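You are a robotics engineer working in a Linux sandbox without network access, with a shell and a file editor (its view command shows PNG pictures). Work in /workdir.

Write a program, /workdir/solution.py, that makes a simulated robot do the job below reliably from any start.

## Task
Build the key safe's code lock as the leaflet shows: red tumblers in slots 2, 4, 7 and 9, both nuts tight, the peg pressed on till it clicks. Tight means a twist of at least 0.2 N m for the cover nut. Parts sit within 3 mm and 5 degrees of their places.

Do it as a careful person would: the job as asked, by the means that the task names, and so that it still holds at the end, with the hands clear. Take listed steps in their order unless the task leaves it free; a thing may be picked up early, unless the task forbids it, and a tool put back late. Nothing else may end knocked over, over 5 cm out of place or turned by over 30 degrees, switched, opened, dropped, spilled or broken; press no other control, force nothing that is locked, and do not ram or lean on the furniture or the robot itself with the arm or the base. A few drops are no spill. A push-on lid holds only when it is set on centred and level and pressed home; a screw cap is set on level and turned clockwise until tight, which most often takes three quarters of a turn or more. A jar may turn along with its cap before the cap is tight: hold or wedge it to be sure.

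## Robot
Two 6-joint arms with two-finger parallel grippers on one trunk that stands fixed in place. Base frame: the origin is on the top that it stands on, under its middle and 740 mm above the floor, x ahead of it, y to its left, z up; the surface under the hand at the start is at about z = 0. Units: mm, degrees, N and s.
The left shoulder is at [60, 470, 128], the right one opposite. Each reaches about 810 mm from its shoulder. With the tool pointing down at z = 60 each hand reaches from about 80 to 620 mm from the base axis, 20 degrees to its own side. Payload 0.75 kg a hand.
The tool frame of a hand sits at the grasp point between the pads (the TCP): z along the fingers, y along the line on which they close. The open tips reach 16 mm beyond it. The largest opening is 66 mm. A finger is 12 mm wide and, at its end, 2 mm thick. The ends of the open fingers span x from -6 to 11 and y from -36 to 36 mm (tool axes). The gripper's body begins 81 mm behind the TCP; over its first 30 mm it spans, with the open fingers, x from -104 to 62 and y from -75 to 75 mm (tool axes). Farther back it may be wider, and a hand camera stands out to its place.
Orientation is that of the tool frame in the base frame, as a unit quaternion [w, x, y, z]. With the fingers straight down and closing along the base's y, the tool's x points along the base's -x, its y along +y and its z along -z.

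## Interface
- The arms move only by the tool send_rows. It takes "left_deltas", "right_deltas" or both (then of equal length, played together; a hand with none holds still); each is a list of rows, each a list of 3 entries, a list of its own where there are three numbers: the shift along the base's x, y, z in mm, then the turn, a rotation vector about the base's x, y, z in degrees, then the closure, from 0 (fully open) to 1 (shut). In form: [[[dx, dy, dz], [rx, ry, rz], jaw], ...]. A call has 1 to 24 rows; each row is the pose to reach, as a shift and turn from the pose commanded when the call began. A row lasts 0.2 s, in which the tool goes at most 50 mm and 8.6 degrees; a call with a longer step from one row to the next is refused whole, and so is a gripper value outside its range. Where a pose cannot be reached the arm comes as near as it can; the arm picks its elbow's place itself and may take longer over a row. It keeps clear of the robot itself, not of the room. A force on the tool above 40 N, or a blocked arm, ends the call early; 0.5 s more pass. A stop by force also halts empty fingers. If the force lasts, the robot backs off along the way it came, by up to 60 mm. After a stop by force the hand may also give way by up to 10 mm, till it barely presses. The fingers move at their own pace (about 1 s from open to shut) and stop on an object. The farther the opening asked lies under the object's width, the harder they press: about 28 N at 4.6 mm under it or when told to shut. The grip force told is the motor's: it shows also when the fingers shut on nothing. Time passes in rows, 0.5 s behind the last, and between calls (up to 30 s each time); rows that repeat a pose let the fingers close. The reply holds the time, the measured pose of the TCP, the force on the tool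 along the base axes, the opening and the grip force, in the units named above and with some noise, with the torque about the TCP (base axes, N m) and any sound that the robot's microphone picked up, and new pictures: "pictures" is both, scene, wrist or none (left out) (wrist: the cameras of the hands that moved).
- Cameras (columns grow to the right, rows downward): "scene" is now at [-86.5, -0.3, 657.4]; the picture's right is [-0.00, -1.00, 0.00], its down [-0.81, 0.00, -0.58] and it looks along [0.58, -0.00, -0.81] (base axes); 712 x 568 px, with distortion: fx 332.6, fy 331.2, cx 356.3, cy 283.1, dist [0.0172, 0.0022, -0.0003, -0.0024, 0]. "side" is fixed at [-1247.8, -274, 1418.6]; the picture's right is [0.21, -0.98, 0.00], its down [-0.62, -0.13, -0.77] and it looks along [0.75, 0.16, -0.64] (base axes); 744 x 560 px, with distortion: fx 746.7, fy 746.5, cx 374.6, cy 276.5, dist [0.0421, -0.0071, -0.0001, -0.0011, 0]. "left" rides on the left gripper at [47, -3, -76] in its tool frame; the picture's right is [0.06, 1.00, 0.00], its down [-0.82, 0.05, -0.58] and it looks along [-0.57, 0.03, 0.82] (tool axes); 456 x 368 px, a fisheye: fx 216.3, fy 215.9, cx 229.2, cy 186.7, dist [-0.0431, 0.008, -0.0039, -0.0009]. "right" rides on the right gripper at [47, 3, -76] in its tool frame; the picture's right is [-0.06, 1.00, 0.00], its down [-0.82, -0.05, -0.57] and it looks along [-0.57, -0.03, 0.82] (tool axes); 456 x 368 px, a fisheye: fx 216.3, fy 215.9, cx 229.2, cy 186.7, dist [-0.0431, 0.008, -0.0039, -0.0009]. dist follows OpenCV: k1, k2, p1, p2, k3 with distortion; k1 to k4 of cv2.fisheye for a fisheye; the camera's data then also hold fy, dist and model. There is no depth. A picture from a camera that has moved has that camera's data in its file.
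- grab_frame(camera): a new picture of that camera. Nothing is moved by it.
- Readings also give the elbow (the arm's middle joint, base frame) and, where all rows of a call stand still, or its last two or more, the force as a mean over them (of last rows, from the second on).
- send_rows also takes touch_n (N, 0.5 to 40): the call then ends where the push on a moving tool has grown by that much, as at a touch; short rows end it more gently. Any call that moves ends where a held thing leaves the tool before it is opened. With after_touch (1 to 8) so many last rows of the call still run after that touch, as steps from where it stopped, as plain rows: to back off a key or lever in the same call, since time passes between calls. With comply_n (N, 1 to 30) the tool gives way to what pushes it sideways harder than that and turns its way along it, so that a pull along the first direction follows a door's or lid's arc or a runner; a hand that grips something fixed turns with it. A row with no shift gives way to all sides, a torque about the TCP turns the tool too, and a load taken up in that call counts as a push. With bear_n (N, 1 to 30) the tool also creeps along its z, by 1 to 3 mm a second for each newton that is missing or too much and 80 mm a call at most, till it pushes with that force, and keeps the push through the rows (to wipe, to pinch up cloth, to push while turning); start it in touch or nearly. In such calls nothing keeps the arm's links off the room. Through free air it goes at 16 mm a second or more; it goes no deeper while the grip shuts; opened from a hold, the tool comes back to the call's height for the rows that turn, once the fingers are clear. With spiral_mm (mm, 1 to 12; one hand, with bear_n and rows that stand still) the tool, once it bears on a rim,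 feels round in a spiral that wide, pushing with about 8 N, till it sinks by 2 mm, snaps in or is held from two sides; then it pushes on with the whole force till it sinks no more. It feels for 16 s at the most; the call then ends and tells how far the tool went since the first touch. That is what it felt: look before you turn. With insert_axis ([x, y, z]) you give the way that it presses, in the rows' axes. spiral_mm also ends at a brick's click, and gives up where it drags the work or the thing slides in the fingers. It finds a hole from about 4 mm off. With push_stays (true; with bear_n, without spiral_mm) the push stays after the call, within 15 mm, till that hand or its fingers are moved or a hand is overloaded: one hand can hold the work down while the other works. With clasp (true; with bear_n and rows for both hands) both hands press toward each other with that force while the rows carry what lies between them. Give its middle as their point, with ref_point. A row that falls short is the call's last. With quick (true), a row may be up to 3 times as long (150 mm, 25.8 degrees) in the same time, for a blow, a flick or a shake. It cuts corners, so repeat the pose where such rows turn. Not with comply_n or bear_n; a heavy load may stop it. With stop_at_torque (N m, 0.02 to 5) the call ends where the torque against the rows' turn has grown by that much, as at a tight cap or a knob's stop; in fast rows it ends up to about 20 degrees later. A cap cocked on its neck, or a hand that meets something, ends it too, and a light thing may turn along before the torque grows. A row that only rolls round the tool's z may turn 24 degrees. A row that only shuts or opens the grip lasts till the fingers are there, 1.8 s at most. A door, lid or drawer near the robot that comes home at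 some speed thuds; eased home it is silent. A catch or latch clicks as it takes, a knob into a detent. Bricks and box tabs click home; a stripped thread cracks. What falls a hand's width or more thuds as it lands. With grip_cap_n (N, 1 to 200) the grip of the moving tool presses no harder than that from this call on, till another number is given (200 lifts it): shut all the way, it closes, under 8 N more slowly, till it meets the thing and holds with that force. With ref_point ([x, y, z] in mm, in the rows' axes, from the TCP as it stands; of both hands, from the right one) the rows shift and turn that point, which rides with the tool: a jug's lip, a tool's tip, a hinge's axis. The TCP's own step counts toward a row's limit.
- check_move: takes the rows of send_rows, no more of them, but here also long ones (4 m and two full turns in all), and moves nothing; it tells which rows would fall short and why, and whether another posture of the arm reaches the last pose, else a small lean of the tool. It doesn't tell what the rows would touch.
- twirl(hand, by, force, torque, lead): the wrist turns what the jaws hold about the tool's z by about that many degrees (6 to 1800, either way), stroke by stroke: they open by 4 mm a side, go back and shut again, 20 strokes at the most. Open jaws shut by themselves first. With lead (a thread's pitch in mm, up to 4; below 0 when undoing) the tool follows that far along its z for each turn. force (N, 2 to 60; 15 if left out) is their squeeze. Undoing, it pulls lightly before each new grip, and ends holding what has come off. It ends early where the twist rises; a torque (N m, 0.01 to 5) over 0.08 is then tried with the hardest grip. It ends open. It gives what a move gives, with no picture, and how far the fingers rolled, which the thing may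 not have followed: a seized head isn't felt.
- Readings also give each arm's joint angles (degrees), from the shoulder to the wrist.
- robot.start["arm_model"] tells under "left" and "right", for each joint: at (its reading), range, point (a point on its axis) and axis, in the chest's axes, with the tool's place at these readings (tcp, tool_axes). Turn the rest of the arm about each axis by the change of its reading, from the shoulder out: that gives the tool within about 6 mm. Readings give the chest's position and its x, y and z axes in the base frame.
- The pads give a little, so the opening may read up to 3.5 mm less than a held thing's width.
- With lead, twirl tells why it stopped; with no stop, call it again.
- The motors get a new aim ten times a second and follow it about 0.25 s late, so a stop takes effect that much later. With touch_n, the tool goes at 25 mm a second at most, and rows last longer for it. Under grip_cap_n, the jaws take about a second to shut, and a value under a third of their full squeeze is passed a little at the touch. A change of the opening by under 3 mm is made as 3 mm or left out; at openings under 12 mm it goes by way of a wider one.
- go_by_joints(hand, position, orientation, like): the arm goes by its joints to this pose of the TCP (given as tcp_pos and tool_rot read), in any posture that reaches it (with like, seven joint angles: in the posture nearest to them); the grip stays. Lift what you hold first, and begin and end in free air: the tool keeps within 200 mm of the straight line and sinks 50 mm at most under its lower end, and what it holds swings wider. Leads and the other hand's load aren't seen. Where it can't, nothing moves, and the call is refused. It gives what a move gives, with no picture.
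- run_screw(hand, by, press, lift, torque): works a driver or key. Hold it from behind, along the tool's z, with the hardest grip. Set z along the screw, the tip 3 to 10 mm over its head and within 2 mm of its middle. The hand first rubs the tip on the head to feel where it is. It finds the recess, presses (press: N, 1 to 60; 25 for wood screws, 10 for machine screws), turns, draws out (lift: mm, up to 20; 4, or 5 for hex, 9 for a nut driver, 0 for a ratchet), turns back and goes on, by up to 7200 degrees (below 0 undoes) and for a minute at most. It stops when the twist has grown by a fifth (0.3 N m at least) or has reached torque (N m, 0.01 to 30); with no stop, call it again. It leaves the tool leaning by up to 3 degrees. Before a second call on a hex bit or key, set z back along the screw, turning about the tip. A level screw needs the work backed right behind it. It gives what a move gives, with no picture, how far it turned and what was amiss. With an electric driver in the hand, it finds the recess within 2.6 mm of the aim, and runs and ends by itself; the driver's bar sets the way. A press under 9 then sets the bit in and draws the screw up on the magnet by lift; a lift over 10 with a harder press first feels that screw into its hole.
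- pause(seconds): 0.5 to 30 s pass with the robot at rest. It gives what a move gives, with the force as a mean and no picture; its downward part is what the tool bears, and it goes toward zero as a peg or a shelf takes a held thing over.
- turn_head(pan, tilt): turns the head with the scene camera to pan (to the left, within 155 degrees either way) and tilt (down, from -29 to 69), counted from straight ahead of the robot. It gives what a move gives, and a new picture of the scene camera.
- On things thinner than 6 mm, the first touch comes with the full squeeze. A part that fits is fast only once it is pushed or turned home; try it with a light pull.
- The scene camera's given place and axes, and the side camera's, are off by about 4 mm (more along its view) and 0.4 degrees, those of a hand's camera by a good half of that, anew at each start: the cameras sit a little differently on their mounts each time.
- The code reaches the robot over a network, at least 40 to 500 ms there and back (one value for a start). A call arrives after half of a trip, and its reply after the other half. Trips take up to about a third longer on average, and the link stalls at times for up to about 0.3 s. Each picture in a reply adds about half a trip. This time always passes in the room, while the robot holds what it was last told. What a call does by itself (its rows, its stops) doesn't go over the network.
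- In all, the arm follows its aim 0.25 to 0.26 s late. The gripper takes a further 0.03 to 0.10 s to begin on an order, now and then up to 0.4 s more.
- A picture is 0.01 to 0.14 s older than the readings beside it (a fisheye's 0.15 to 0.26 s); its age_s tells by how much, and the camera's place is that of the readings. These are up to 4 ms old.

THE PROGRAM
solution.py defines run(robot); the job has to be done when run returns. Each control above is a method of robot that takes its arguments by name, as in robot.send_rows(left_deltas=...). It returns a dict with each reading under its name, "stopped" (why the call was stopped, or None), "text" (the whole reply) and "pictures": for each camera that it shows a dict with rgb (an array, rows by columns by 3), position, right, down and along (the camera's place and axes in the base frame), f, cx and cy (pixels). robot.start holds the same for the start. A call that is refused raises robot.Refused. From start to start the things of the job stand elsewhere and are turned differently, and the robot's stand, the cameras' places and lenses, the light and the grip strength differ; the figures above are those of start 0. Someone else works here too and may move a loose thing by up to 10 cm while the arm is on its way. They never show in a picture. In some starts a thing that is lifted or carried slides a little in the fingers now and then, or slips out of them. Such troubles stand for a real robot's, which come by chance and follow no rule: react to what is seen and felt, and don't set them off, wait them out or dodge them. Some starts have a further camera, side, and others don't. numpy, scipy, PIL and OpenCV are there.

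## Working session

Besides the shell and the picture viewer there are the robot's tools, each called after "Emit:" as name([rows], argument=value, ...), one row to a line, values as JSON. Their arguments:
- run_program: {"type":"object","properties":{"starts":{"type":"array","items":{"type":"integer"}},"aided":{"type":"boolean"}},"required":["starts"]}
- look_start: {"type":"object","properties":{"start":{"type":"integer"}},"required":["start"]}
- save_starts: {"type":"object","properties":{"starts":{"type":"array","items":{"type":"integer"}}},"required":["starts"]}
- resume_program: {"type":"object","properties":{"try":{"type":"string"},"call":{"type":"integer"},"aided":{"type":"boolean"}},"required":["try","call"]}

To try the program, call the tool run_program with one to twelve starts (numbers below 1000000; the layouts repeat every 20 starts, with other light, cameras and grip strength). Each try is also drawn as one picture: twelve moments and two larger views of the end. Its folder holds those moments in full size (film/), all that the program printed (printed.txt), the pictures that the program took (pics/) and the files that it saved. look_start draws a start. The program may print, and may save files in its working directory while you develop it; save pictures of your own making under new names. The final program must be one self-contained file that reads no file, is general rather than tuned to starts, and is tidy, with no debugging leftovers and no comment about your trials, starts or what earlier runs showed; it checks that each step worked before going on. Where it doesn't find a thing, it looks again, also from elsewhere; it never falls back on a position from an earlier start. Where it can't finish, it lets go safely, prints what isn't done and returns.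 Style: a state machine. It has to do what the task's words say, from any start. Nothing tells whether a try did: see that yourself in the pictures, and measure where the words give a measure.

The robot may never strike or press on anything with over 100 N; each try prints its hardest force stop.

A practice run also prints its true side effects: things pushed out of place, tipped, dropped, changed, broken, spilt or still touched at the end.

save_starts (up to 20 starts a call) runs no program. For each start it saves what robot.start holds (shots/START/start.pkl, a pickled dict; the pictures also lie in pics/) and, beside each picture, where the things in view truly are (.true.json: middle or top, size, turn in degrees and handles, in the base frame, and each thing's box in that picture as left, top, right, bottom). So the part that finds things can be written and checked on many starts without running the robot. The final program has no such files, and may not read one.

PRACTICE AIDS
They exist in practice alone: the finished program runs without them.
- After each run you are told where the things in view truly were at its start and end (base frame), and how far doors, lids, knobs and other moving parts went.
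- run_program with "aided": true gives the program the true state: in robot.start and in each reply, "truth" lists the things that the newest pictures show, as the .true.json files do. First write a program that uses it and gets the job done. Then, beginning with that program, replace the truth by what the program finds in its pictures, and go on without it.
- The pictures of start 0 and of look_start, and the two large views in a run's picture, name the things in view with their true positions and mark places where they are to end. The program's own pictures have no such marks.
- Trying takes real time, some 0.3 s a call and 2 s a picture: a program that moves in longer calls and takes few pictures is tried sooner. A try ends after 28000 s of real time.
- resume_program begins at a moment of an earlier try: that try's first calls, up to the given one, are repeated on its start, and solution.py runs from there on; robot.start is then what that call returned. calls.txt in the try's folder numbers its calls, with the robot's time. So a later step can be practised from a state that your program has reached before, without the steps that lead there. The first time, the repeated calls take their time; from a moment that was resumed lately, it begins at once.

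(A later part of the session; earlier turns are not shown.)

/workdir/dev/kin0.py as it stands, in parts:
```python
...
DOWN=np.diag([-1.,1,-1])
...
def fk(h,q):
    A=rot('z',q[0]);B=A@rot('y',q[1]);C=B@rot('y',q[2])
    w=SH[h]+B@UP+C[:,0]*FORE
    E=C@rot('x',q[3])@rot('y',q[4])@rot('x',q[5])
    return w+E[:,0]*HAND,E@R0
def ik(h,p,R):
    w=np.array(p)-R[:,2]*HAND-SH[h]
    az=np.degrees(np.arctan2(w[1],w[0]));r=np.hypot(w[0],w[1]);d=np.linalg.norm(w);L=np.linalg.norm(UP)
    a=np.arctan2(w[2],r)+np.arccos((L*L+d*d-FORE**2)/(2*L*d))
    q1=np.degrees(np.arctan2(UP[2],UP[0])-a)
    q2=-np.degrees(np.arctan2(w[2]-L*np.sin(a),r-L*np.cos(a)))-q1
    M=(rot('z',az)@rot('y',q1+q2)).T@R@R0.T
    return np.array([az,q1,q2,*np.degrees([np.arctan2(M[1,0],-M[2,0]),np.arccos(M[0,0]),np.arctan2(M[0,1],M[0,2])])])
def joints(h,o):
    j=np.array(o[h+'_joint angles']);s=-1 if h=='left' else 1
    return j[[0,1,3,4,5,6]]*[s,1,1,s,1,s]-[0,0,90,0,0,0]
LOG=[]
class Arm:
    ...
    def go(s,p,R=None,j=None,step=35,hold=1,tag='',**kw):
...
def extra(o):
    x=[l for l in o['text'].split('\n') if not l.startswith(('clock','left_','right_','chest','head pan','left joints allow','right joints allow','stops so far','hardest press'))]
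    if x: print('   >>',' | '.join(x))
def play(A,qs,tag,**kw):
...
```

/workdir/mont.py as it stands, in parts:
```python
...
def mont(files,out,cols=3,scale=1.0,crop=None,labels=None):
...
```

```bash
cd /workdir; cat dev/kin0.py > solution.py; cat >> solution.py <<'EOF'
def run(robot):
    A=Arm(robot,'left')
    P=np.array([250,100,130.])
    A.go(P,DOWN,tag='first')
    q=ik('left',P,DOWN)
    I=np.eye(6);band=np.array([.35,.85,.55,.4,.45,.45])
    def centre(): play(A,[q+band*a for a in(1.6,1.6,-1.4,-1.4,1.2,1.2,-1.05,-1.05,.9,.9,-.75,-.75,.6,.6,0)],'ctr')
    def raw(d,r,tag):
        o=robot.send_rows(left_deltas=[[d,r,0]]*5);LOG.append(dict(o=o,tag=tag))
        return o
    centre()
    for k in range(3): o=raw([0,0,0],[0,0,0],'zero')
    print(o['text'])
    for k in range(8): raw([0,0,0.01*(-1)**k],[0,0,0],'z.01')
    for k in range(8): raw([0,0,0],[0,0,0.002*(-1)**k],'r.002')
    for a in (.3,1.,2.):
        for k in range(8): raw([0,0,a*(-1)**k],[0,0,0],f'z{a}')
    for a in (.05,.3,2.):
        for k in range(8): raw([0,0,0],[0,0,a*(-1)**k],f'r{a}')
    for k in range(14): raw([0,0,0.15],[0,0,0],'zramp')
    pickle.dump(LOG,open('log.pkl','wb'))
EOF
```

```text
(no output)
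```

Emit:
run_program(starts=[2], aided=true)

```text
start 2: the program ran to its end; ended at 137 s after 83 calls; force stops 0; side effects: none; picture: runs/009_start2/film.png
truly, at the start (base frame, mm): lock slide middle [441.0, -54.0, 24.0], turned 72.0 degrees; return spring middle [373.0, 162.0, 25.0], turned -113.0 degrees; plain tumbler middle [259.0, 267.0, 26.0], turned -180.0 degrees; code tumbler middle [397.0, 239.0, 26.0], turned -178.0 degrees; plain tumbler middle [191.0, 344.0, 26.0], turned 134.0 degrees; code tumbler middle [142.0, 125.0, 26.0], turned 51.0 degrees; plain tumbler middle [324.0, 152.0, 26.0], turned -85.0 degrees; plain tumbler middle [173.0, 13.0, 26.0], turned -75.0 degrees; code tumbler middle [360.0, 227.0, 26.0], turned 21.0 degrees; plain tumbler middle [202.0, 119.0, 26.0], turned -4.0 degrees; code tumbler middle [162.0, 272.0, 26.0], turned -51.0 degrees; plain tumbler middle [348.0, 273.0, 26.0], turned 68.0 degrees; lock cover middle [225.0, -235.0, 33.0], turned -90.0 degrees; cover nut middle [336.0, 39.0, 19.0], turned 106.0 degrees; cover nut middle [390.0, -272.0, 19.0], turned -97.0 degrees; key peg middle [303.0, -125.0, 21.0], turned 2.0 degrees
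truly, at the end (base frame, mm): lock slide middle [441.0, -54.0, 24.0], turned 72.0 degrees; return spring middle [373.0, 162.0, 25.0], turned -113.0 degrees; plain tumbler middle [259.0, 267.0, 26.0], turned -180.0 degrees; code tumbler middle [397.0, 239.0, 26.0], turned -178.0 degrees; plain tumbler middle [191.0, 344.0, 26.0], turned 134.0 degrees; code tumbler middle [142.0, 125.0, 26.0], turned 51.0 degrees; plain tumbler middle [324.0, 152.0, 26.0], turned -85.0 degrees; plain tumbler middle [173.0, 13.0, 26.0], turned -75.0 degrees; code tumbler middle [360.0, 227.0, 26.0], turned 21.0 degrees; plain tumbler middle [202.0, 119.0, 26.0], turned -4.0 degrees; code tumbler middle [162.0, 272.0, 26.0], turned -51.0 degrees; plain tumbler middle [348.0, 273.0, 26.0], turned 68.0 degrees; lock cover middle [225.0, -235.0, 33.0], turned -90.0 degrees; cover nut middle [336.0, 39.0, 19.0], turned 106.0 degrees; cover nut middle [390.0, -272.0, 19.0], turned -97.0 degrees; key peg middle [303.0, -125.0, 21.0], turned 2.0 degrees
clock: 10.1
left_tcp_pos: [248.9, 102.5, 130.8]
left_tool_rot: [0.001, 0.0, 1.0, 0.003]
left_contact_force: [-1.4, 2.2, -1.0]
left_mean force: [-0.99, 2.15, -0.84]
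left_moment: [0.14, 0.02, 0.0]
left_opening: 66.1
left_gripper_force: 0.0
left_joint angles: [62.9, 12.7, 0.0, 92.2, -0.3, 75.4, 62.9]
left_elbow: [116.9, 358.9, 408.1]
right_tcp_pos: [324.7, -136.5, 270.7]
right_tool_rot: [-0.007, -0.005, 1.0, -0.008]
right_contact_force: [3.3, 4.6, 3.3]
right_mean force: [3.75, 4.12, 3.17]
right_moment: [-0.04, 0.11, 0.0]
right_opening: 66.1
right_gripper_force: 0.1
right_joint angles: [51.6, 15.6, 0.0, 61.0, 0.1, 104.6, 51.0]
right_elbow: [145.8, -362.0, 401.0]
left joints allow a turn about the tool's z of: [230.0, -110.0]
chest position: [-0.2, 0.3, 128.1]
chest axes: [[1.0, 0.0, 0.0], [0.0, 1.0, 0.0], [0.0, 0.0, 1.0]]
head pan, tilt: [3.3, 61.0]
```

```bash
cd /workdir; cat > tmp/an.py <<'EOF'
import sys,glob; sys.path.insert(0,'dev')
from kin0 import *
LOG=pickle.load(open(sorted(glob.glob('runs/*/log.pkl'))[-1],'rb'))
f=lambda v,k=10:' '.join(f'{int(round(x*k))}' for x in v)
for e in LOG:
    o=e['o'];h='left';q=joints(h,o);p=np.array(o[h+'_tcp_pos'])
    if e['tag'] in('ctr','first'): q0=q;p0=p
    print(e['tag'][:5],f(p-p0),'|',f(q-q0),'|',f(o['left_contact_force']),'|',f(o['left_moment'],100))
EOF
python3 tmp/an.py
```

```text
first 0 0 0 | 0 0 0 0 0 0 | 45 -85 1 | 9 12 -6
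ctr 0 0 0 | 0 0 0 0 0 0 | -12 18 -10 | 13 -1 -2
zero -1 0 0 | 0 0 0 0 0 0 | -7 20 9 | 15 1 -4
zero -1 0 0 | 0 0 0 0 0 0 | -11 23 -4 | 14 1 -3
zero -1 0 0 | 0 0 0 0 0 0 | -14 22 -10 | 14 2 0
z.01 -1 0 0 | 0 0 0 0 0 0 | -19 17 -8 | 14 -3 1
z.01 -1 0 0 | 0 0 0 0 0 0 | -10 9 3 | 14 2 -2
z.01 -1 0 0 | 0 0 0 0 0 0 | -12 12 -6 | 20 -1 2
z.01 -1 0 0 | 0 0 0 0 0 0 | -10 17 -7 | 15 -1 2
z.01 -1 0 0 | 0 0 0 0 0 0 | -9 22 -5 | 14 4 -2
z.01 -1 0 0 | 0 0 0 0 0 0 | -15 21 -1 | 12 1 0
z.01 -1 0 0 | 0 0 0 0 0 0 | -6 10 -10 | 20 2 1
z.01 -1 0 0 | 0 0 0 0 0 0 | -9 25 -14 | 13 -1 -4
r.002 -1 0 0 | 0 0 0 0 0 0 | -2 15 -8 | 12 1 -2
r.002 -1 0 0 | 0 0 0 0 0 0 | -13 20 -5 | 12 -1 -8
r.002 -1 0 0 | 0 0 0 0 0 0 | -7 21 -2 | 12 -1 -6
r.002 -1 0 0 | 0 0 0 0 0 0 | -7 28 -11 | 13 1 1
r.002 -1 0 0 | 0 0 0 0 0 0 | -14 21 -6 | 11 -1 -2
r.002 -1 0 0 | 0 0 0 0 0 0 | -24 15 2 | 10 -1 4
r.002 -1 0 0 | 0 0 0 0 0 0 | -10 20 -2 | 12 0 -2
r.002 -1 0 0 | 0 0 0 0 0 0 | -13 24 -8 | 10 -1 0
z0.3 0 0 0 | 0 0 0 0 0 0 | -5 19 -14 | 15 4 -1
z0.3 2 -5 -1 | 0 0 0 0 -2 0 | -11 6 -7 | 10 -4 2
z0.3 2 -5 -1 | 0 0 0 0 -2 0 | 3 7 9 | 7 -2 0
z0.3 2 -5 -1 | 0 0 0 0 -2 0 | -18 23 -19 | -10 -9 0
z0.3 2 -5 -1 | 0 0 0 0 -2 0 | -8 18 -5 | -11 -14 -1
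z0.3 2 -5 -1 | 0 0 0 0 -2 0 | -7 22 -16 | -5 -11 -2
z0.3 2 -5 -1 | 0 0 0 0 -2 0 | -2 -15 2 | 0 -7 3
z0.3 2 -5 -1 | 0 0 0 0 -2 0 | 18 -17 8 | 11 -6 1
z1.0 2 -5 -1 | 0 0 0 0 -2 0 | 11 -11 -11 | -5 -6 6
z1.0 2 -5 -1 | 0 0 0 0 -2 0 | 4 -26 10 | 14 1 1
z1.0 2 -5 -1 | 0 0 0 0 -2 0 | 10 -20 -1 | 11 -3 1
z1.0 2 -5 -1 | 0 0 0 0 -2 0 | 11 -19 5 | 13 -4 -1
z1.0 2 -5 -1 | 0 0 0 0 -2 0 | 4 -10 -6 | -4 -10 1
z1.0 2 -5 -1 | 0 0 0 0 -2 0 | 8 -9 -7 | 13 -1 -1
z1.0 2 -5 -1 | 0 0 0 0 -2 0 | -1 -6 -1 | -3 -11 5
z1.0 2 -5 -1 | 0 0 0 0 -2 0 | -1 -29 9 | 14 0 -1
z2.0 0 -1 -1 | 0 0 0 0 -1 0 | 0 6 -14 | -6 -8 2
z2.0 2 -6 -1 | 0 0 0 0 -2 0 | 15 -32 5 | 13 3 2
z2.0 -3 3 -1 | 0 0 0 0 1 0 | -4 6 -15 | -2 -11 3
z2.0 -1 -1 -1 | 0 0 0 0 0 0 | 13 -17 -3 | 17 -2 1
z2.0 -3 4 -1 | 0 0 0 0 1 0 | -10 20 -34 | -7 -11 1
z2.0 0 -2 -1 | 0 0 0 0 -1 0 | 15 -20 -2 | 16 -2 1
z2.0 0 -1 -1 | 0 0 0 0 0 0 | -3 10 -17 | -9 -13 1
z2.0 4 -6 -1 | 0 0 0 0 -2 0 | 16 -38 9 | 11 0 -6
r0.05 4 -6 -1 | 0 0 0 0 -2 0 | 25 -30 20 | 15 2 -3
r0.05 4 -6 -1 | 0 0 0 0 -2 0 | 9 -24 -5 | -1 -9 -3
r0.05 4 -6 -1 | 0 0 0 0 -2 0 | 18 -22 7 | 14 2 -1
r0.05 4 -6 -1 | 0 0 0 0 -2 0 | 22 -30 9 | 12 1 -5
r0.05 4 -6 -1 | 0 0 0 0 -2 0 | 16 -29 8 | 11 -1 -2
r0.05 4 -6 -1 | 0 0 0 0 -2 0 | 7 -19 8 | 10 -3 4
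r0.05 4 -6 -1 | 0 0 0 0 -2 0 | 4 -22 10 | 13 0 1
r0.05 4 -6 -1 | 0 0 0 0 -2 0 | 8 -20 13 | 12 -5 5
r0.3 4 -6 -1 | 0 0 0 0 -2 0 | 17 -29 11 | 12 1 -4
r0.3 4 -6 -1 | 0 0 0 0 -2 0 | 10 -33 17 | 13 4 -1
r0.3 4 -6 -1 | 0 0 0 0 -2 0 | -2 12 0 | 6 -2 -5
r0.3 4 -5 -1 | 0 0 0 0 -2 0 | -6 20 -19 | -7 -8 -6
r0.3 4 -5 -1 | 0 0 0 0 -2 0 | -16 21 -12 | -7 -9 -3
r0.3 4 -5 -1 | 0 0 0 0 -2 0 | -9 16 -18 | -10 -10 -4
r0.3 4 -5 -1 | 0 0 0 0 -2 0 | -4 12 -17 | -8 -9 -3
r0.3 4 -5 -1 | 0 0 0 0 -2 0 | -4 24 -9 | -12 -9 -4
r2.0 5 -9 -1 | 0 0 0 0 -3 -18 | 24 -18 -4 | 14 1 -13
r2.0 3 -4 -1 | 0 0 0 0 -2 -8 | 1 3 -16 | -12 1 11
r2.0 4 -7 -1 | 0 0 0 -1 -3 -13 | 8 -14 -1 | 12 -3 -10
r2.0 2 -8 -1 | 0 0 0 -1 -2 -4 | 2 -32 -3 | 15 5 11
r2.0 1 -5 -1 | 0 0 0 -1 -2 -16 | -1 10 7 | -4 4 -8
r2.0 1 -14 -2 | 0 0 0 -2 -4 -3 | -4 5 -1 | -12 -3 12
r2.0 -2 -8 -3 | 0 0 0 -2 -2 -15 | -8 14 -15 | -12 -2 -13
r2.0 -4 0 -2 | 0 0 0 -2 0 -3 | -32 46 -17 | -12 -4 10
zramp -4 0 -2 | 0 0 0 -2 0 -3 | -29 41 -15 | -15 -5 10
zramp -4 0 -2 | 0 0 0 -2 0 -3 | -32 47 -17 | -12 -3 12
zramp -4 0 -2 | 0 0 0 -2 0 -3 | -26 45 -22 | -10 -2 12
zramp -4 0 -2 | 0 0 0 -2 0 -3 | -33 42 -20 | -13 -3 11
zramp -4 0 -2 | 0 0 0 -2 0 -3 | -21 35 -23 | -9 -5 14
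zramp -4 0 -2 | 0 0 0 -2 0 -3 | -26 44 -18 | -11 -4 11
zramp -4 0 -2 | 0 0 0 -2 0 -3 | -31 44 -16 | -16 -1 10
zramp -4 0 -2 | 0 0 0 -2 0 -3 | 0 11 -12 | -5 -1 4
zramp -4 0 -2 | 0 0 0 -2 0 -3 | -12 17 -11 | -10 1 7
zramp -4 0 -2 | 0 0 0 -2 0 -3 | -4 13 -2 | -10 -2 9
zramp -4 0 -2 | 0 0 0 -2 0 -3 | -7 27 -18 | -5 -1 9
zramp -4 0 -2 | 0 0 0 -2 0 -3 | -15 36 -19 | -10 -2 11
zramp -6 4 3 | 0 0 -1 -2 3 -3 | -26 47 -20 | 3 3 8
zramp -6 4 3 | 0 0 -1 -2 3 -3 | -22 45 -18 | 6 7 8
```

```bash
cd /workdir; cat dev/kin0.py > solution.py; cat >> solution.py <<'EOF'
def run(robot):
    A=Arm(robot,'left')
    P=np.array([230,100,200.])
    A.go(P,DOWN,tag='first')
    q=ik('left',P,DOWN)+1.8
    A.go(*fk('left',q),step=6,tag='first')
    st=np.array([.06,.06,.08,.15,.15,0.2])
    for tag,n,kw in (('plain',1,{}),('rows8',8,{}),('comply',1,dict(comply_n=30)),('touch',1,dict(touch_n=40)),('quick',1,dict(quick=True)),('torque',1,dict(stop_at_torque=5))):
        for k in range(14):
            play(A,[q+st*(i+1)/n for i in range(n)],tag,**kw)
            q=q+st
    for k in range(10):
        q=q+st;p,R=fk('left',q);w=Rot.from_matrix(R).as_quat()
        o=robot.go_by_joints(hand='left',position=p.tolist(),orientation=w[[3,0,1,2]].tolist())
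        LOG.append(dict(h='left',p=p,R=R,o=o,tag='joints'));extra(o)
    print(robot.check_move(left_deltas=[[[0,0,1],[0,0,0],0]])['text'])
    pickle.dump(LOG,open('log.pkl','wb'))
EOF
```

```text
(no output)
```

Emit:
run_program(starts=[2], aided=true)

```text
start 2: the program ran to its end; ended at 101 s after 97 calls; force stops 0; side effects: none; picture: runs/010_start2/film.png
truly, at the start (base frame, mm): lock slide middle [441.0, -54.0, 24.0], turned 72.0 degrees; return spring middle [373.0, 162.0, 25.0], turned -113.0 degrees; plain tumbler middle [259.0, 267.0, 26.0], turned -180.0 degrees; code tumbler middle [397.0, 239.0, 26.0], turned -178.0 degrees; plain tumbler middle [191.0, 344.0, 26.0], turned 134.0 degrees; code tumbler middle [142.0, 125.0, 26.0], turned 51.0 degrees; plain tumbler middle [324.0, 152.0, 26.0], turned -85.0 degrees; plain tumbler middle [173.0, 13.0, 26.0], turned -75.0 degrees; code tumbler middle [360.0, 227.0, 26.0], turned 21.0 degrees; plain tumbler middle [202.0, 119.0, 26.0], turned -4.0 degrees; code tumbler middle [162.0, 272.0, 26.0], turned -51.0 degrees; plain tumbler middle [348.0, 273.0, 26.0], turned 68.0 degrees; lock cover middle [225.0, -235.0, 33.0], turned -90.0 degrees; cover nut middle [336.0, 39.0, 19.0], turned 106.0 degrees; cover nut middle [390.0, -272.0, 19.0], turned -97.0 degrees; key peg middle [303.0, -125.0, 21.0], turned 2.0 degrees
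truly, at the end (base frame, mm): lock slide middle [441.0, -54.0, 24.0], turned 72.0 degrees; return spring middle [373.0, 162.0, 25.0], turned -113.0 degrees; plain tumbler middle [259.0, 267.0, 26.0], turned -180.0 degrees; code tumbler middle [397.0, 239.0, 26.0], turned -178.0 degrees; plain tumbler middle [191.0, 344.0, 26.0], turned 134.0 degrees; code tumbler middle [142.0, 125.0, 26.0], turned 51.0 degrees; plain tumbler middle [324.0, 152.0, 26.0], turned -85.0 degrees; plain tumbler middle [173.0, 13.0, 26.0], turned -75.0 degrees; code tumbler middle [360.0, 227.0, 26.0], turned 21.0 degrees; plain tumbler middle [202.0, 119.0, 26.0], turned -4.0 degrees; code tumbler middle [162.0, 272.0, 26.0], turned -51.0 degrees; plain tumbler middle [348.0, 273.0, 26.0], turned 68.0 degrees; lock cover middle [225.0, -235.0, 33.0], turned -90.0 degrees; cover nut middle [336.0, 39.0, 19.0], turned 106.0 degrees; cover nut middle [390.0, -272.0, 19.0], turned -97.0 degrees; key peg middle [303.0, -125.0, 21.0], turned 2.0 degrees
every row is in reach
```

```bash
cd /workdir; cat > tmp/an.py <<'EOF'
import sys,glob; sys.path.insert(0,'dev')
from kin0 import *
LOG=pickle.load(open(sorted(glob.glob('runs/*/log.pkl'))[-1],'rb'))
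f=lambda v,k=10:' '.join(f'{int(round(x*k))}' for x in v)
for e in LOG:
    o=e['o'];h='left';q=joints(h,o);qc=ik(h,e['p'],e['R'])
    print(e['tag'][:4],f(o[h+'_tcp_pos']-e['p']),'|',f(qc-q))
EOF
python3 tmp/an.py | paste - -
```

```text
firs 9 -11 -20 | 0 -7 6 0 -5 -1	firs -21 -21 78 | 4 7 6 0 -4 2
plai -20 -10 64 | 4 7 2 -2 -1 4	plai -24 -3 54 | 4 7 2 -1 -2 5
plai -20 -9 57 | 4 6 3 -1 -1 2	plai -28 -16 51 | 4 7 0 0 1 4
plai -25 -12 57 | 5 8 1 -2 1 6	plai -26 -14 51 | 5 6 2 -1 -1 2
plai -27 -23 58 | 5 7 2 0 1 3	plai -26 -22 63 | 6 7 3 -2 0 5
plai -26 -15 55 | 4 6 3 -1 -2 4	plai -19 -13 52 | 3 7 2 1 0 3
plai -12 -9 60 | 3 7 2 -1 -1 2	plai -17 -18 62 | 4 8 3 0 0 4
plai -21 -16 60 | 3 6 4 1 -1 4	plai -12 -20 53 | 3 5 3 -1 -1 3
rows -18 -21 47 | 4 6 2 0 2 3	rows -24 -13 44 | 4 6 2 -1 -1 3
rows -22 -16 34 | 5 7 -1 -1 4 5	rows -21 -17 42 | 4 7 0 1 3 4
rows -28 -10 37 | 3 5 0 2 -1 4	rows -25 -16 43 | 4 6 1 1 0 2
rows -26 -15 39 | 4 6 -1 1 2 2	rows -35 -4 48 | 5 7 0 0 -3 3
rows -29 -8 55 | 4 7 1 2 -1 3	rows -24 -18 53 | 4 8 0 1 2 0
rows -17 -8 54 | 4 9 -1 -1 2 1	rows -24 -6 41 | 3 6 0 0 -1 2
rows -18 -11 47 | 2 7 1 2 1 2	rows -15 -15 43 | 3 7 0 1 3 2
comp -27 -16 52 | 3 8 0 3 1 3	comp -16 -19 57 | 4 9 1 -1 2 2
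comp -20 -21 53 | 4 8 0 1 4 3	comp -21 -19 56 | 3 9 0 2 3 3
comp -26 -24 57 | 4 9 0 3 4 -1	comp -21 -22 56 | 4 10 -2 1 5 1
comp -23 -15 55 | 4 10 -1 3 3 0	comp -18 -18 61 | 4 10 0 1 3 2
comp -20 -17 53 | 3 9 1 3 2 1	comp -26 -15 48 | 4 9 -1 3 3 3
comp -26 -16 54 | 4 9 -1 2 2 4	comp -24 -21 55 | 4 9 0 2 2 -1
comp -22 -13 48 | 3 9 -2 1 4 0	comp -24 -14 52 | 4 10 -1 1 2 1
touc -20 -17 52 | 3 9 0 3 3 0	touc -18 -15 52 | 2 10 -2 3 4 0
touc -16 -10 49 | 3 11 -3 2 6 2	touc -23 -5 47 | 2 9 -2 3 2 0
touc -15 -9 54 | 2 10 -1 2 3 2	touc -20 -12 52 | 3 10 -2 2 4 -2
touc -24 -13 51 | 2 11 -3 3 5 -3	touc -14 0 51 | 3 11 -3 -1 2 -1
touc -14 -6 46 | 2 10 -3 1 4 -2	touc -21 -5 56 | 2 11 -2 2 2 -1
touc -18 -8 53 | 2 10 -1 4 2 -2	touc -14 -11 60 | 2 11 -1 1 2 0
touc -20 -12 57 | 3 11 -2 3 3 1	touc -22 -14 56 | 2 11 -2 3 4 -3
quic -33 -4 48 | 3 11 -3 3 1 -2	quic -28 -8 54 | 3 10 -2 4 2 -1
quic -27 -7 54 | 3 11 -4 2 3 1	quic -21 -3 57 | 2 12 -3 3 3 0
quic -24 -9 57 | 2 12 -3 5 4 0	quic -25 1 56 | 1 11 -2 4 -1 0
quic -11 0 60 | 2 11 -1 1 1 -1	quic -15 -6 59 | 2 12 -2 2 2 1
quic -19 0 51 | 3 13 -5 2 4 -2	quic -25 -7 55 | 3 13 -4 3 4 -2
quic -32 -6 56 | 4 12 -3 3 2 -1	quic -26 -9 58 | 3 12 -2 3 2 0
quic -31 -18 62 | 3 13 -2 5 3 0	quic -29 -14 54 | 3 11 -1 4 1 0
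torq -22 -17 58 | 2 11 0 5 2 0	torq -24 -11 65 | 3 11 1 3 -1 -2
torq -20 -9 65 | 4 11 0 2 0 0	torq -24 -18 67 | 4 12 0 3 0 0
torq -22 -16 67 | 3 12 0 4 1 -1	torq -20 -12 52 | 2 9 0 3 0 -1
torq -23 -22 55 | 3 10 1 5 2 1	torq -17 -20 54 | 2 10 1 5 3 -1
torq -21 -17 54 | 2 9 1 5 0 0	torq -14 -19 58 | 2 10 1 3 1 -4
torq -20 -14 54 | 2 8 1 3 -1 -3	torq -18 -20 55 | 2 9 2 4 0 -3
torq -13 -14 51 | 1 9 1 5 2 -4	torq -14 -18 58 | 1 10 1 3 1 -3
join -11 -18 -23 | 2 -3 0 3 2 -1	join -17 -19 -32 | 2 -3 -2 4 3 1
join -17 -20 -32 | 3 -3 -1 3 4 1	join -18 -19 -32 | 4 -5 0 2 2 2
join -21 -20 -34 | 3 -4 -2 3 4 3	join -13 -18 -31 | 2 -3 -1 3 4 2
join -15 -17 -31 | 2 -4 0 3 3 3	join -15 -18 -34 | 2 -3 -1 3 4 4
join -18 -19 -33 | 3 -5 0 3 2 4	join -20 -22 -36 | 3 -4 -2 4 3 6
```

```bash
cd /workdir; cat > dev/cam0.py <<'EOF'
import numpy as np, cv2
class Cam:
    def __init__(s,pic):
        s.rgb=pic['rgb'];s.p=np.array(pic['position'],float)
        R=np.array([pic['right'],pic['down'],pic['along']],float).T
        u,_,v=np.linalg.svd(R);s.R=u@v
        s.f=np.array([pic['f'],pic.get('fy',pic['f'])]);s.c=np.array([pic['cx'],pic['cy']]);s.k=np.array(pic['dist']);s.fish=pic['model']=='fisheye'
    def lens(s,X):
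        if s.fish:
            r=np.hypot(X[...,0],X[...,1])+1e-9;t=np.arctan2(r,X[...,2]);t2=np.minimum(t,1.3)**2;k=s.k
            d=t*(1+t2*(k[0]+t2*(k[1]+t2*(k[2]+t2*k[3]))))
            return X[...,:2]*(d/r)[...,None]*s.f+s.c
        x=X[...,0]/X[...,2];y=X[...,1]/X[...,2];r=x*x+y*y;k1,k2,p1,p2,k3=s.k
        g=1+r*(k1+r*(k2+r*k3))
        return np.stack([x*g+2*p1*x*y+p2*(r+2*x*x),y*g+p1*(r+2*y*y)+2*p2*x*y],-1)*s.f+s.c
    def proj(s,P): return s.lens((np.asarray(P,float)-s.p)@s.R)
    def rays(s,uv):
        uv=np.asarray(uv,float).reshape(-1,1,2);K=np.array([[s.f[0],0,s.c[0]],[0,s.f[1],s.c[1]],[0,0,1]])
        n=(cv2.fisheye.undistortPoints(uv,K,s.k) if s.fish else cv2.undistortPoints(uv,K,s.k))[:,0]
        d=np.c_[n,np.ones(len(n))];return d/np.linalg.norm(d,axis=1)[:,None]@s.R.T
    def hit(s,uv,z):
        d=s.rays(uv);return s.p+d*((z-s.p[2])/d[:,2])[:,None]
    def top(s,x0,x1,y0,y1,z,res):
        X,Y=np.meshgrid(np.arange(x1,x0,-res),np.arange(y1,y0,-res),indexing='ij')
        uv=s.proj(np.stack([X,Y,X*0+z],-1)).astype('float32')
        return cv2.remap(s.rgb,uv[...,0],uv[...,1],cv2.INTER_CUBIC)
def grid(im,x0,x1,y0,y1,res,st):
    im=np.ascontiguousarray(im[...,::-1])
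    for x in range(int(np.ceil(x0/st))*st,int(x1)+1,st):
        r=int(round((x1-x)/res));cv2.line(im,(0,r),(12,r),(0,255,255));cv2.putText(im,str(x),(14,r+4),0,.4,(0,0,255))
        for y in range(int(np.ceil(y0/st))*st,int(y1)+1,st):
            c=int(round((y1-y)/res));cv2.circle(im,(c,r),1,(255,0,255),-1);cv2.putText(im,str(y),(c-10,12),0,.4,(0,0,255))
    return im
EOF
python3 - <<'EOF'
import sys; sys.path.insert(0,'dev')
from kin0 import *; from cam0 import *
# average scene views, shifted by the cover's true x, over many starts (ECC aligned)
import json
acc=[]
for s in (0,5,9,12,14,17,6,19):
    st=pickle.load(open(f'shots/{s}/start.pkl','rb'));c=Cam(st['pictures']['scene'])
    im=c.top(90,560,-400,400,12,.42).astype('float32')
    if acc:
        W=np.eye(2,3,dtype='float32')
        g=lambda a:cv2.GaussianBlur(a[...,0]/a[...,0].mean(),(0,0),5)
        m=np.zeros(im.shape[:2],'uint8');m[180:,40:-40]=1
        _,W=cv2.findTransformECC(g(acc[0]),g(im),W,cv2.MOTION_AFFINE,(3,60,1e-5),m,1)
        print(s,W.round(3).ravel())
        im=cv2.warpAffine(im,W,im.shape[1::-1],flags=cv2.INTER_LINEAR|cv2.WARP_INVERSE_MAP)
    acc.append(im)
im=np.median(acc,0).astype('uint8')
cv2.imwrite('tmp/a.png',grid(im,90,560,-400,400,.42,50))
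EOF
```

```text
5 [ 1.0120e+00  1.4000e-02 -3.7619e+01 -1.2000e-02  1.0130e+00 -1.8740e+00]
9 [ 1.005  0.     5.882 -0.     1.004 -9.304]
12 [ 1.000e+00  0.000e+00 -9.330e+00  5.000e-03  1.005e+00 -5.321e+00]
14 [ 1.005  0.005  0.054 -0.005  1.006  0.808]
17 [ 1.000e+00  4.000e-03  2.330e-01 -4.000e-03  9.980e-01  6.183e+00]
6 [ 9.9800e-01  1.0000e-03  5.6680e+00 -6.0000e-03  9.9600e-01  1.1688e+01]
19 [ 1.0080e+00  2.0000e-03 -1.2361e+01 -3.0000e-03  1.0100e+00 -2.6719e+01]
```

View /workdir/tmp/a.png

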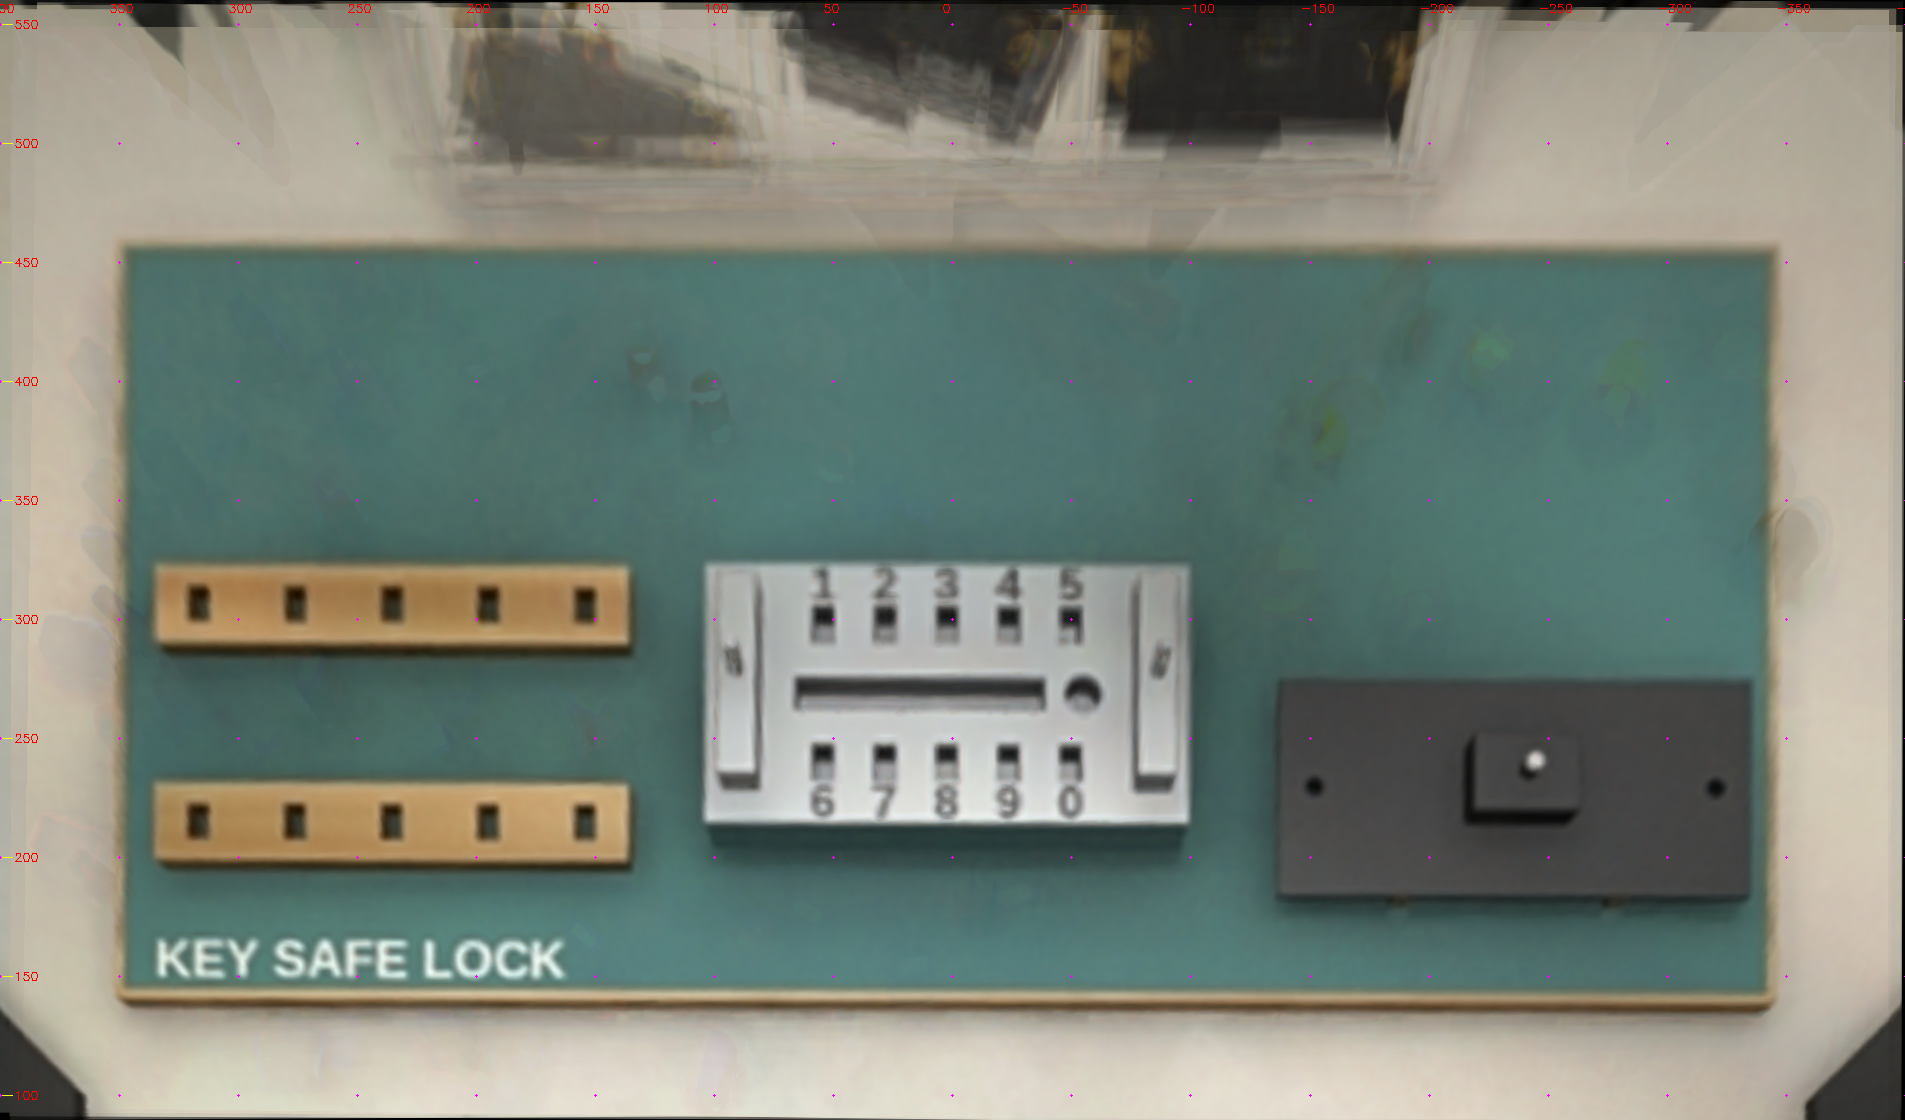

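```bash
cd /workdir; cat > dev/ba.py <<'EOF'
import sys; sys.path.insert(0,'/workdir/dev')
from kin0 import *; from cam0 import *
from scipy.ndimage import map_coordinates
PAR=dict(mx0=-111,mx1=201,my0=-346,my1=346,bz=34,bx=52.5,by=98,sx=28,sp=25,sa=7.5,sb=4.5,cy=11,ca=6.5,cb=50.5,py=-55,pr=7.5,
  rx0=-45,rx1=45,ry=230,ra=16.5,rb=98,rz=22,rp=40,qa=7.5,qb=4.5,lz=48,ly=84,la=40,lb=8,kx=-35,ky=-235,kz=24,ka=45,kb=98,hy=84,hr=4,bias=0,bias2=0)
def model(p):
    # rows: point, outward (bright -> dark) normal, wall normal (or 0), rule, channel
    out=[]
    def rect(cx,cy,a,b,z,na,nb,sign,rule,ch=0):
        for ax,sg in((0,1),(0,-1),(1,1),(1,-1)):
            n=np.zeros(3);n[ax]=sg;m=nb if ax==0 else na
            for t in (np.arange(m)+1)/(m+1)*2-1:
                P=[cx+a*sg,cy+b*t,z] if ax==0 else [cx+a*t,cy+b*sg,z]
                out.append([*P,*(n*sign),rule,ch])
    def circ(cx,cy,r,z,m,sign,rule,ch=0):
        for t in np.arange(m)*2*np.pi/m:
            n=np.array([np.cos(t),np.sin(t),0]);out.append([cx+r*n[0],cy+r*n[1],z,*(n*sign),rule,ch])
    rect((p['mx0']+p['mx1'])/2,(p['my0']+p['my1'])/2,(p['mx1']-p['mx0'])/2,(p['my1']-p['my0'])/2,12,30,60,-1,0)
    rect(0,0,p['bx'],p['by'],p['bz'],16,30,1,0)
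    for i in range(-2,3):
        for s in(-1,1): rect(s*p['sx'],i*p['sp'],p['sa'],p['sb'],p['bz'],3,2,-1,1)
        for k in('rx0','rx1'): rect(p[k],p['ry']+i*p['rp'],p['qa'],p['qb'],p['rz'],3,2,-1,2)
    rect(0,p['cy'],p['ca'],p['cb'],p['bz'],2,14,-1,1)
    circ(0,p['py'],p['pr'],p['bz'],12,-1,1)
    for k in('rx0','rx1'): rect(p[k],p['ry'],p['ra'],p['rb'],p['rz'],4,20,1,0)
    for s in(-1,1): rect(0,s*p['ly'],p['la'],p['lb'],p['lz'],10,2,1,1)
    rect(p['kx'],p['ky'],p['ka'],p['kb'],p['kz'],12,24,1,-1,1)
    a=np.array(out);return a[:,:3],a[:,3:6],a[:,6],a[:,7].astype(int)
def boxes(p):
    B=[[0,0,p['bx'],p['by'],p['bz']],[0,p['ly'],p['la'],p['lb'],p['lz']],[0,-p['ly'],p['la'],p['lb'],p['lz']],[p['rx0'],p['ry'],p['ra'],p['rb'],p['rz']],[p['rx1'],p['ry'],p['ra'],p['rb'],p['rz']],[p['kx'],p['ky'],45,98,p['kz']]]
    return [(np.array([b[0]-b[2],b[1]-b[3],0]),np.array([b[0]+b[2],b[1]+b[3],b[4]])) for b in B]
def prep(c):
    im=cv2.GaussianBlur(c.rgb.astype('float32'),(0,0),.7)
    c.ch=[im[...,0]/np.percentile(im[...,0],90),(im[...,0]-im[...,1])/np.percentile(im[...,0],90)*2]
    dark=(cv2.GaussianBlur(im.max(2),(0,0),1.5)<0.36*np.percentile(im.max(2),80)).astype('uint8')
    dark=cv2.morphologyEx(dark,cv2.MORPH_OPEN,np.ones((5,5)))
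    n,lab,st,_=cv2.connectedComponentsWithStats(dark);big=(st[:,4]>3000);big[0]=False
    c.bad=cv2.dilate(big[lab].astype('uint8'),np.ones((9,9)))>0 if c.fish else np.zeros(dark.shape,bool)
def visible(c,M,B):
    P,N,rule,ch=M;d=c.p-P;r=np.linalg.norm(d,axis=1);facing=(d*N).sum(1)/r
    uv=c.proj(P);h,w=c.bad.shape
    ok=(uv>4).all(1)&(uv<[w-5,h-5]).all(1)&((-d@c.R[:,2])/r>0.45)
    ok[ok]&=~c.bad[uv[ok,1].astype(int),uv[ok,0].astype(int)]
    ok&=np.where(rule==1,facing*10*c.f[0]/r>2.5,np.where(rule==-1,facing<0,True))
    ok&=~((rule>0)&(r>c.f[0]*1.5))
    for lo,hi in B:
        m=np.array([2,2,0]);t0=(lo-m-P)/d;t1=(hi+m-P)/d
        a=np.minimum(t0,t1).max(1);b=np.maximum(t0,t1).min(1)
        ok&=~((b>np.maximum(a,0))&(P[:,2]<hi[2]-.5))
    T=np.cross(N,[0,0,1]);t=c.proj(P+T*.1)-uv;n=np.c_[t[:,1],-t[:,0]];n/=np.linalg.norm(n,axis=1)[:,None]+1e-12
    sc=((c.proj(P+N*.1)-uv)*n).sum(1)*10;n*=np.sign(sc)[:,None]
    ok&=np.abs(sc)>.3
    return np.where(ok)[0],uv[ok],n[ok]
def samp(im,uv): return cv2.remap(im,uv[...,0].astype('float32'),uv[...,1].astype('float32'),cv2.INTER_LINEAR,borderMode=cv2.BORDER_REPLICATE)
def match(c,M,B,rng):
    i,uv,n=visible(c,M,B);s=np.arange(-rng-1,rng+1.01,.5)
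    pts=uv[:,None]+n[:,None]*s[None,:,None]
    pr=np.where(M[3][i,None]==0,samp(c.ch[0],pts),samp(c.ch[1],pts))
    g=(pr[:,:-4]-pr[:,4:])/2;s=s[2:-2]
    k=g.argmax(1);ok=(k>0)&(k<len(s)-1);k=k.clip(1,len(s)-2);r=np.arange(len(k))
    a,b,cc=g[r,k-1],g[r,k],g[r,k+1];ok&=b>.03
    off=s[k]+.25*(a-cc)/np.minimum(a-2*b+cc,-1e-6)
    return i[ok],(uv+n*off[:,None])[ok],n[ok]
def move(c,x): c.p=c.p+x[:3];c.R=Rot.from_rotvec(x[3:],degrees=True).as_matrix()@c.R
def resid(c,P,m,bias): return ((c.proj(P[m[0]])-m[1])*m[2]).sum(1)+bias
def jac(c,P,m):
    r=resid(c,P,m,0);J=[];p,R=c.p,c.R
    for k in range(6): move(c,np.eye(6)[k]*.01);J.append((resid(c,P,m,0)-r)*100);c.p,c.R=p,R
    return np.array(J).T
def coarse(c,M,B):
    i,uv,n=visible(c,M,B);sel=M[2][i]<=0;i,n=i[sel],n[sel];best=[];R=c.R
    im=cv2.GaussianBlur(c.rgb.astype('float32'),(0,0),1)
    t=np.clip((im[...,0]-im[...,1])/(im[...,0]+im[...,1]+10)*10+1,-1,1);t[c.bad]=0;t=cv2.GaussianBlur(t,(0,0),3)
    for a in np.arange(-8,8.1,1.3):
      for b in np.arange(-8,8.1,1.3):
        for g in np.arange(-6,6.1,2):
            c.R=R@Rot.from_rotvec([a,b,g],degrees=True).as_matrix();u=c.proj(M[0][i])
            best.append(((samp(t,(u-4*n)[None])-samp(t,(u+4*n)[None])).mean(),c.R))
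    c.R=max(best,key=lambda b:b[0])[1]
def track(c,M,B,sched=(12,8,5,3,2,2)):
    for rng in sched:
        m=match(c,M,B,rng)
        for it in range(3):
            r=resid(c,M[0],m,0);J=jac(c,M[0],m);w=1/(1+(r/(rng/4))**2)
            move(c,-np.linalg.solve(J.T@(J*w[:,None])+np.eye(6)*.05*rng,J.T@(w*r)))
    c.m=m;r=resid(c,M[0],m,0);c.q=((np.abs(r)<1).sum(),len(visible(c,M,B)[0]),np.median(np.abs(r)))
if __name__=='__main__':
    cams=[];M=model(PAR);B=boxes(PAR)
    for s,x0 in((0,260),(1,260),(2,260),(4,210)):
        for e in pickle.load(open(f'runs/005_start{s}/log.pkl','rb')):
            for h in('left','right'):
                if h in e['o']['pictures']:
                    c=Cam(e['o']['pictures'][h]);c.p0,c.R0=c.p.copy(),c.R.copy();c.p=c.p-[x0,0,0];c.x0=x0;c.s=s;c.h=h;c.tag=e['tag'];c.o={k:v for k,v in e['o'].items() if k!='pictures'}
                    prep(c);coarse(c,M,B);track(c,M,B);cams.append(c)
    keys=[k for k in PAR if k not in('sp',)]
    for it in range(5):
        good=[c for c in cams if c.q[0]>.45*c.q[1] and c.q[0]>60];H=np.eye(len(keys))*.1;g=np.zeros(len(keys))
        Ms=[model({**PAR,k:PAR[k]+.01})[0] for k in keys]
        for c in good:
            ch=M[3][c.m[0]];r=resid(c,M[0],c.m,np.where(ch==0,PAR['bias'],PAR['bias2']));J=jac(c,M[0],c.m);r0=resid(c,M[0],c.m,0)
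            K=np.array([(resid(c,P,c.m,0)-r0)*100 for P in Ms]).T;K[:,-2]=ch==0;K[:,-1]=ch==1
            w=np.sqrt(1/(1+(r/.5)**2));J*=w[:,None];K*=w[:,None];r=r*w
            K=K-J@np.linalg.lstsq(J,K,rcond=None)[0];H+=K.T@K;g+=K.T@r
        for k,d in zip(keys,np.linalg.solve(H,-g)): PAR[k]+=d
        M=model(PAR);B=boxes(PAR)
        for c in cams: track(c,M,B,(6,3,2,2))
        print(len(good),len(cams),np.median([c.q[2] for c in cams]))
    print({k:round(float(v),2) for k,v in PAR.items()})
    pickle.dump([{k:getattr(c,k) for k in('p','R','p0','R0','x0','s','h','tag','o','q')} for c in cams],open('tmp/cams.pkl','wb'))
    sys.path.insert(0,'.');from mont import mont
    ims=[]
    for c in cams[13:160:25]:
        im=cv2.resize(c.rgb[...,::-1],None,fx=1.4,fy=1.4,interpolation=cv2.INTER_CUBIC)
        for u in visible(c,M,B)[1]: cv2.circle(im,tuple((((u+.5)*1.4-.5)*16).astype(int)),16,(255,0,255),-1,16,4)
        ims.append(im)
    mont(ims,'tmp/a.png',3)
EOF
time python3 dev/ba.py
```

```text
200 208 0.15693686087802172
200 208 0.12315010929183304
200 208 0.12305920983359066
200 208 0.12527089498030616
200 208 0.12363768212403796
{'mx0': -111.08, 'mx1': 200.68, 'my0': -346.09, 'my1': 346.65, 'bz': 36.94, 'bx': 52.02, 'by': 97.78, 'sx': 27.95, 'sp': 25.0, 'sa': 7.52, 'sb': 4.77, 'cy': 10.98, 'ca': 6.63, 'cb': 50.79, 'py': -55.1, 'pr': 7.59, 'rx0': -45.16, 'rx1': 44.95, 'ry': 230.36, 'ra': 16.0, 'rb': 98.23, 'rz': 21.35, 'rp': 40.09, 'qa': 7.5, 'qb': 4.47, 'lz': 51.62, 'ly': 82.99, 'la': 39.35, 'lb': 7.13, 'kx': -30.22, 'ky': -234.96, 'kz': 22.31, 'ka': 45.41, 'kb': 98.45, 'hy': 84.0, 'hr': 4.0, 'bias': 0.14, 'bias2': -0.26}/workdir/dev/ba.py:47: RuntimeWarning: divide by zero encountered in divide
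  m=np.array([2,2,0]);t0=(lo-m-P)/d;t1=(hi+m-P)/d

real	0m28.638s
user	0m30.500s
sys	0m0.655s
```

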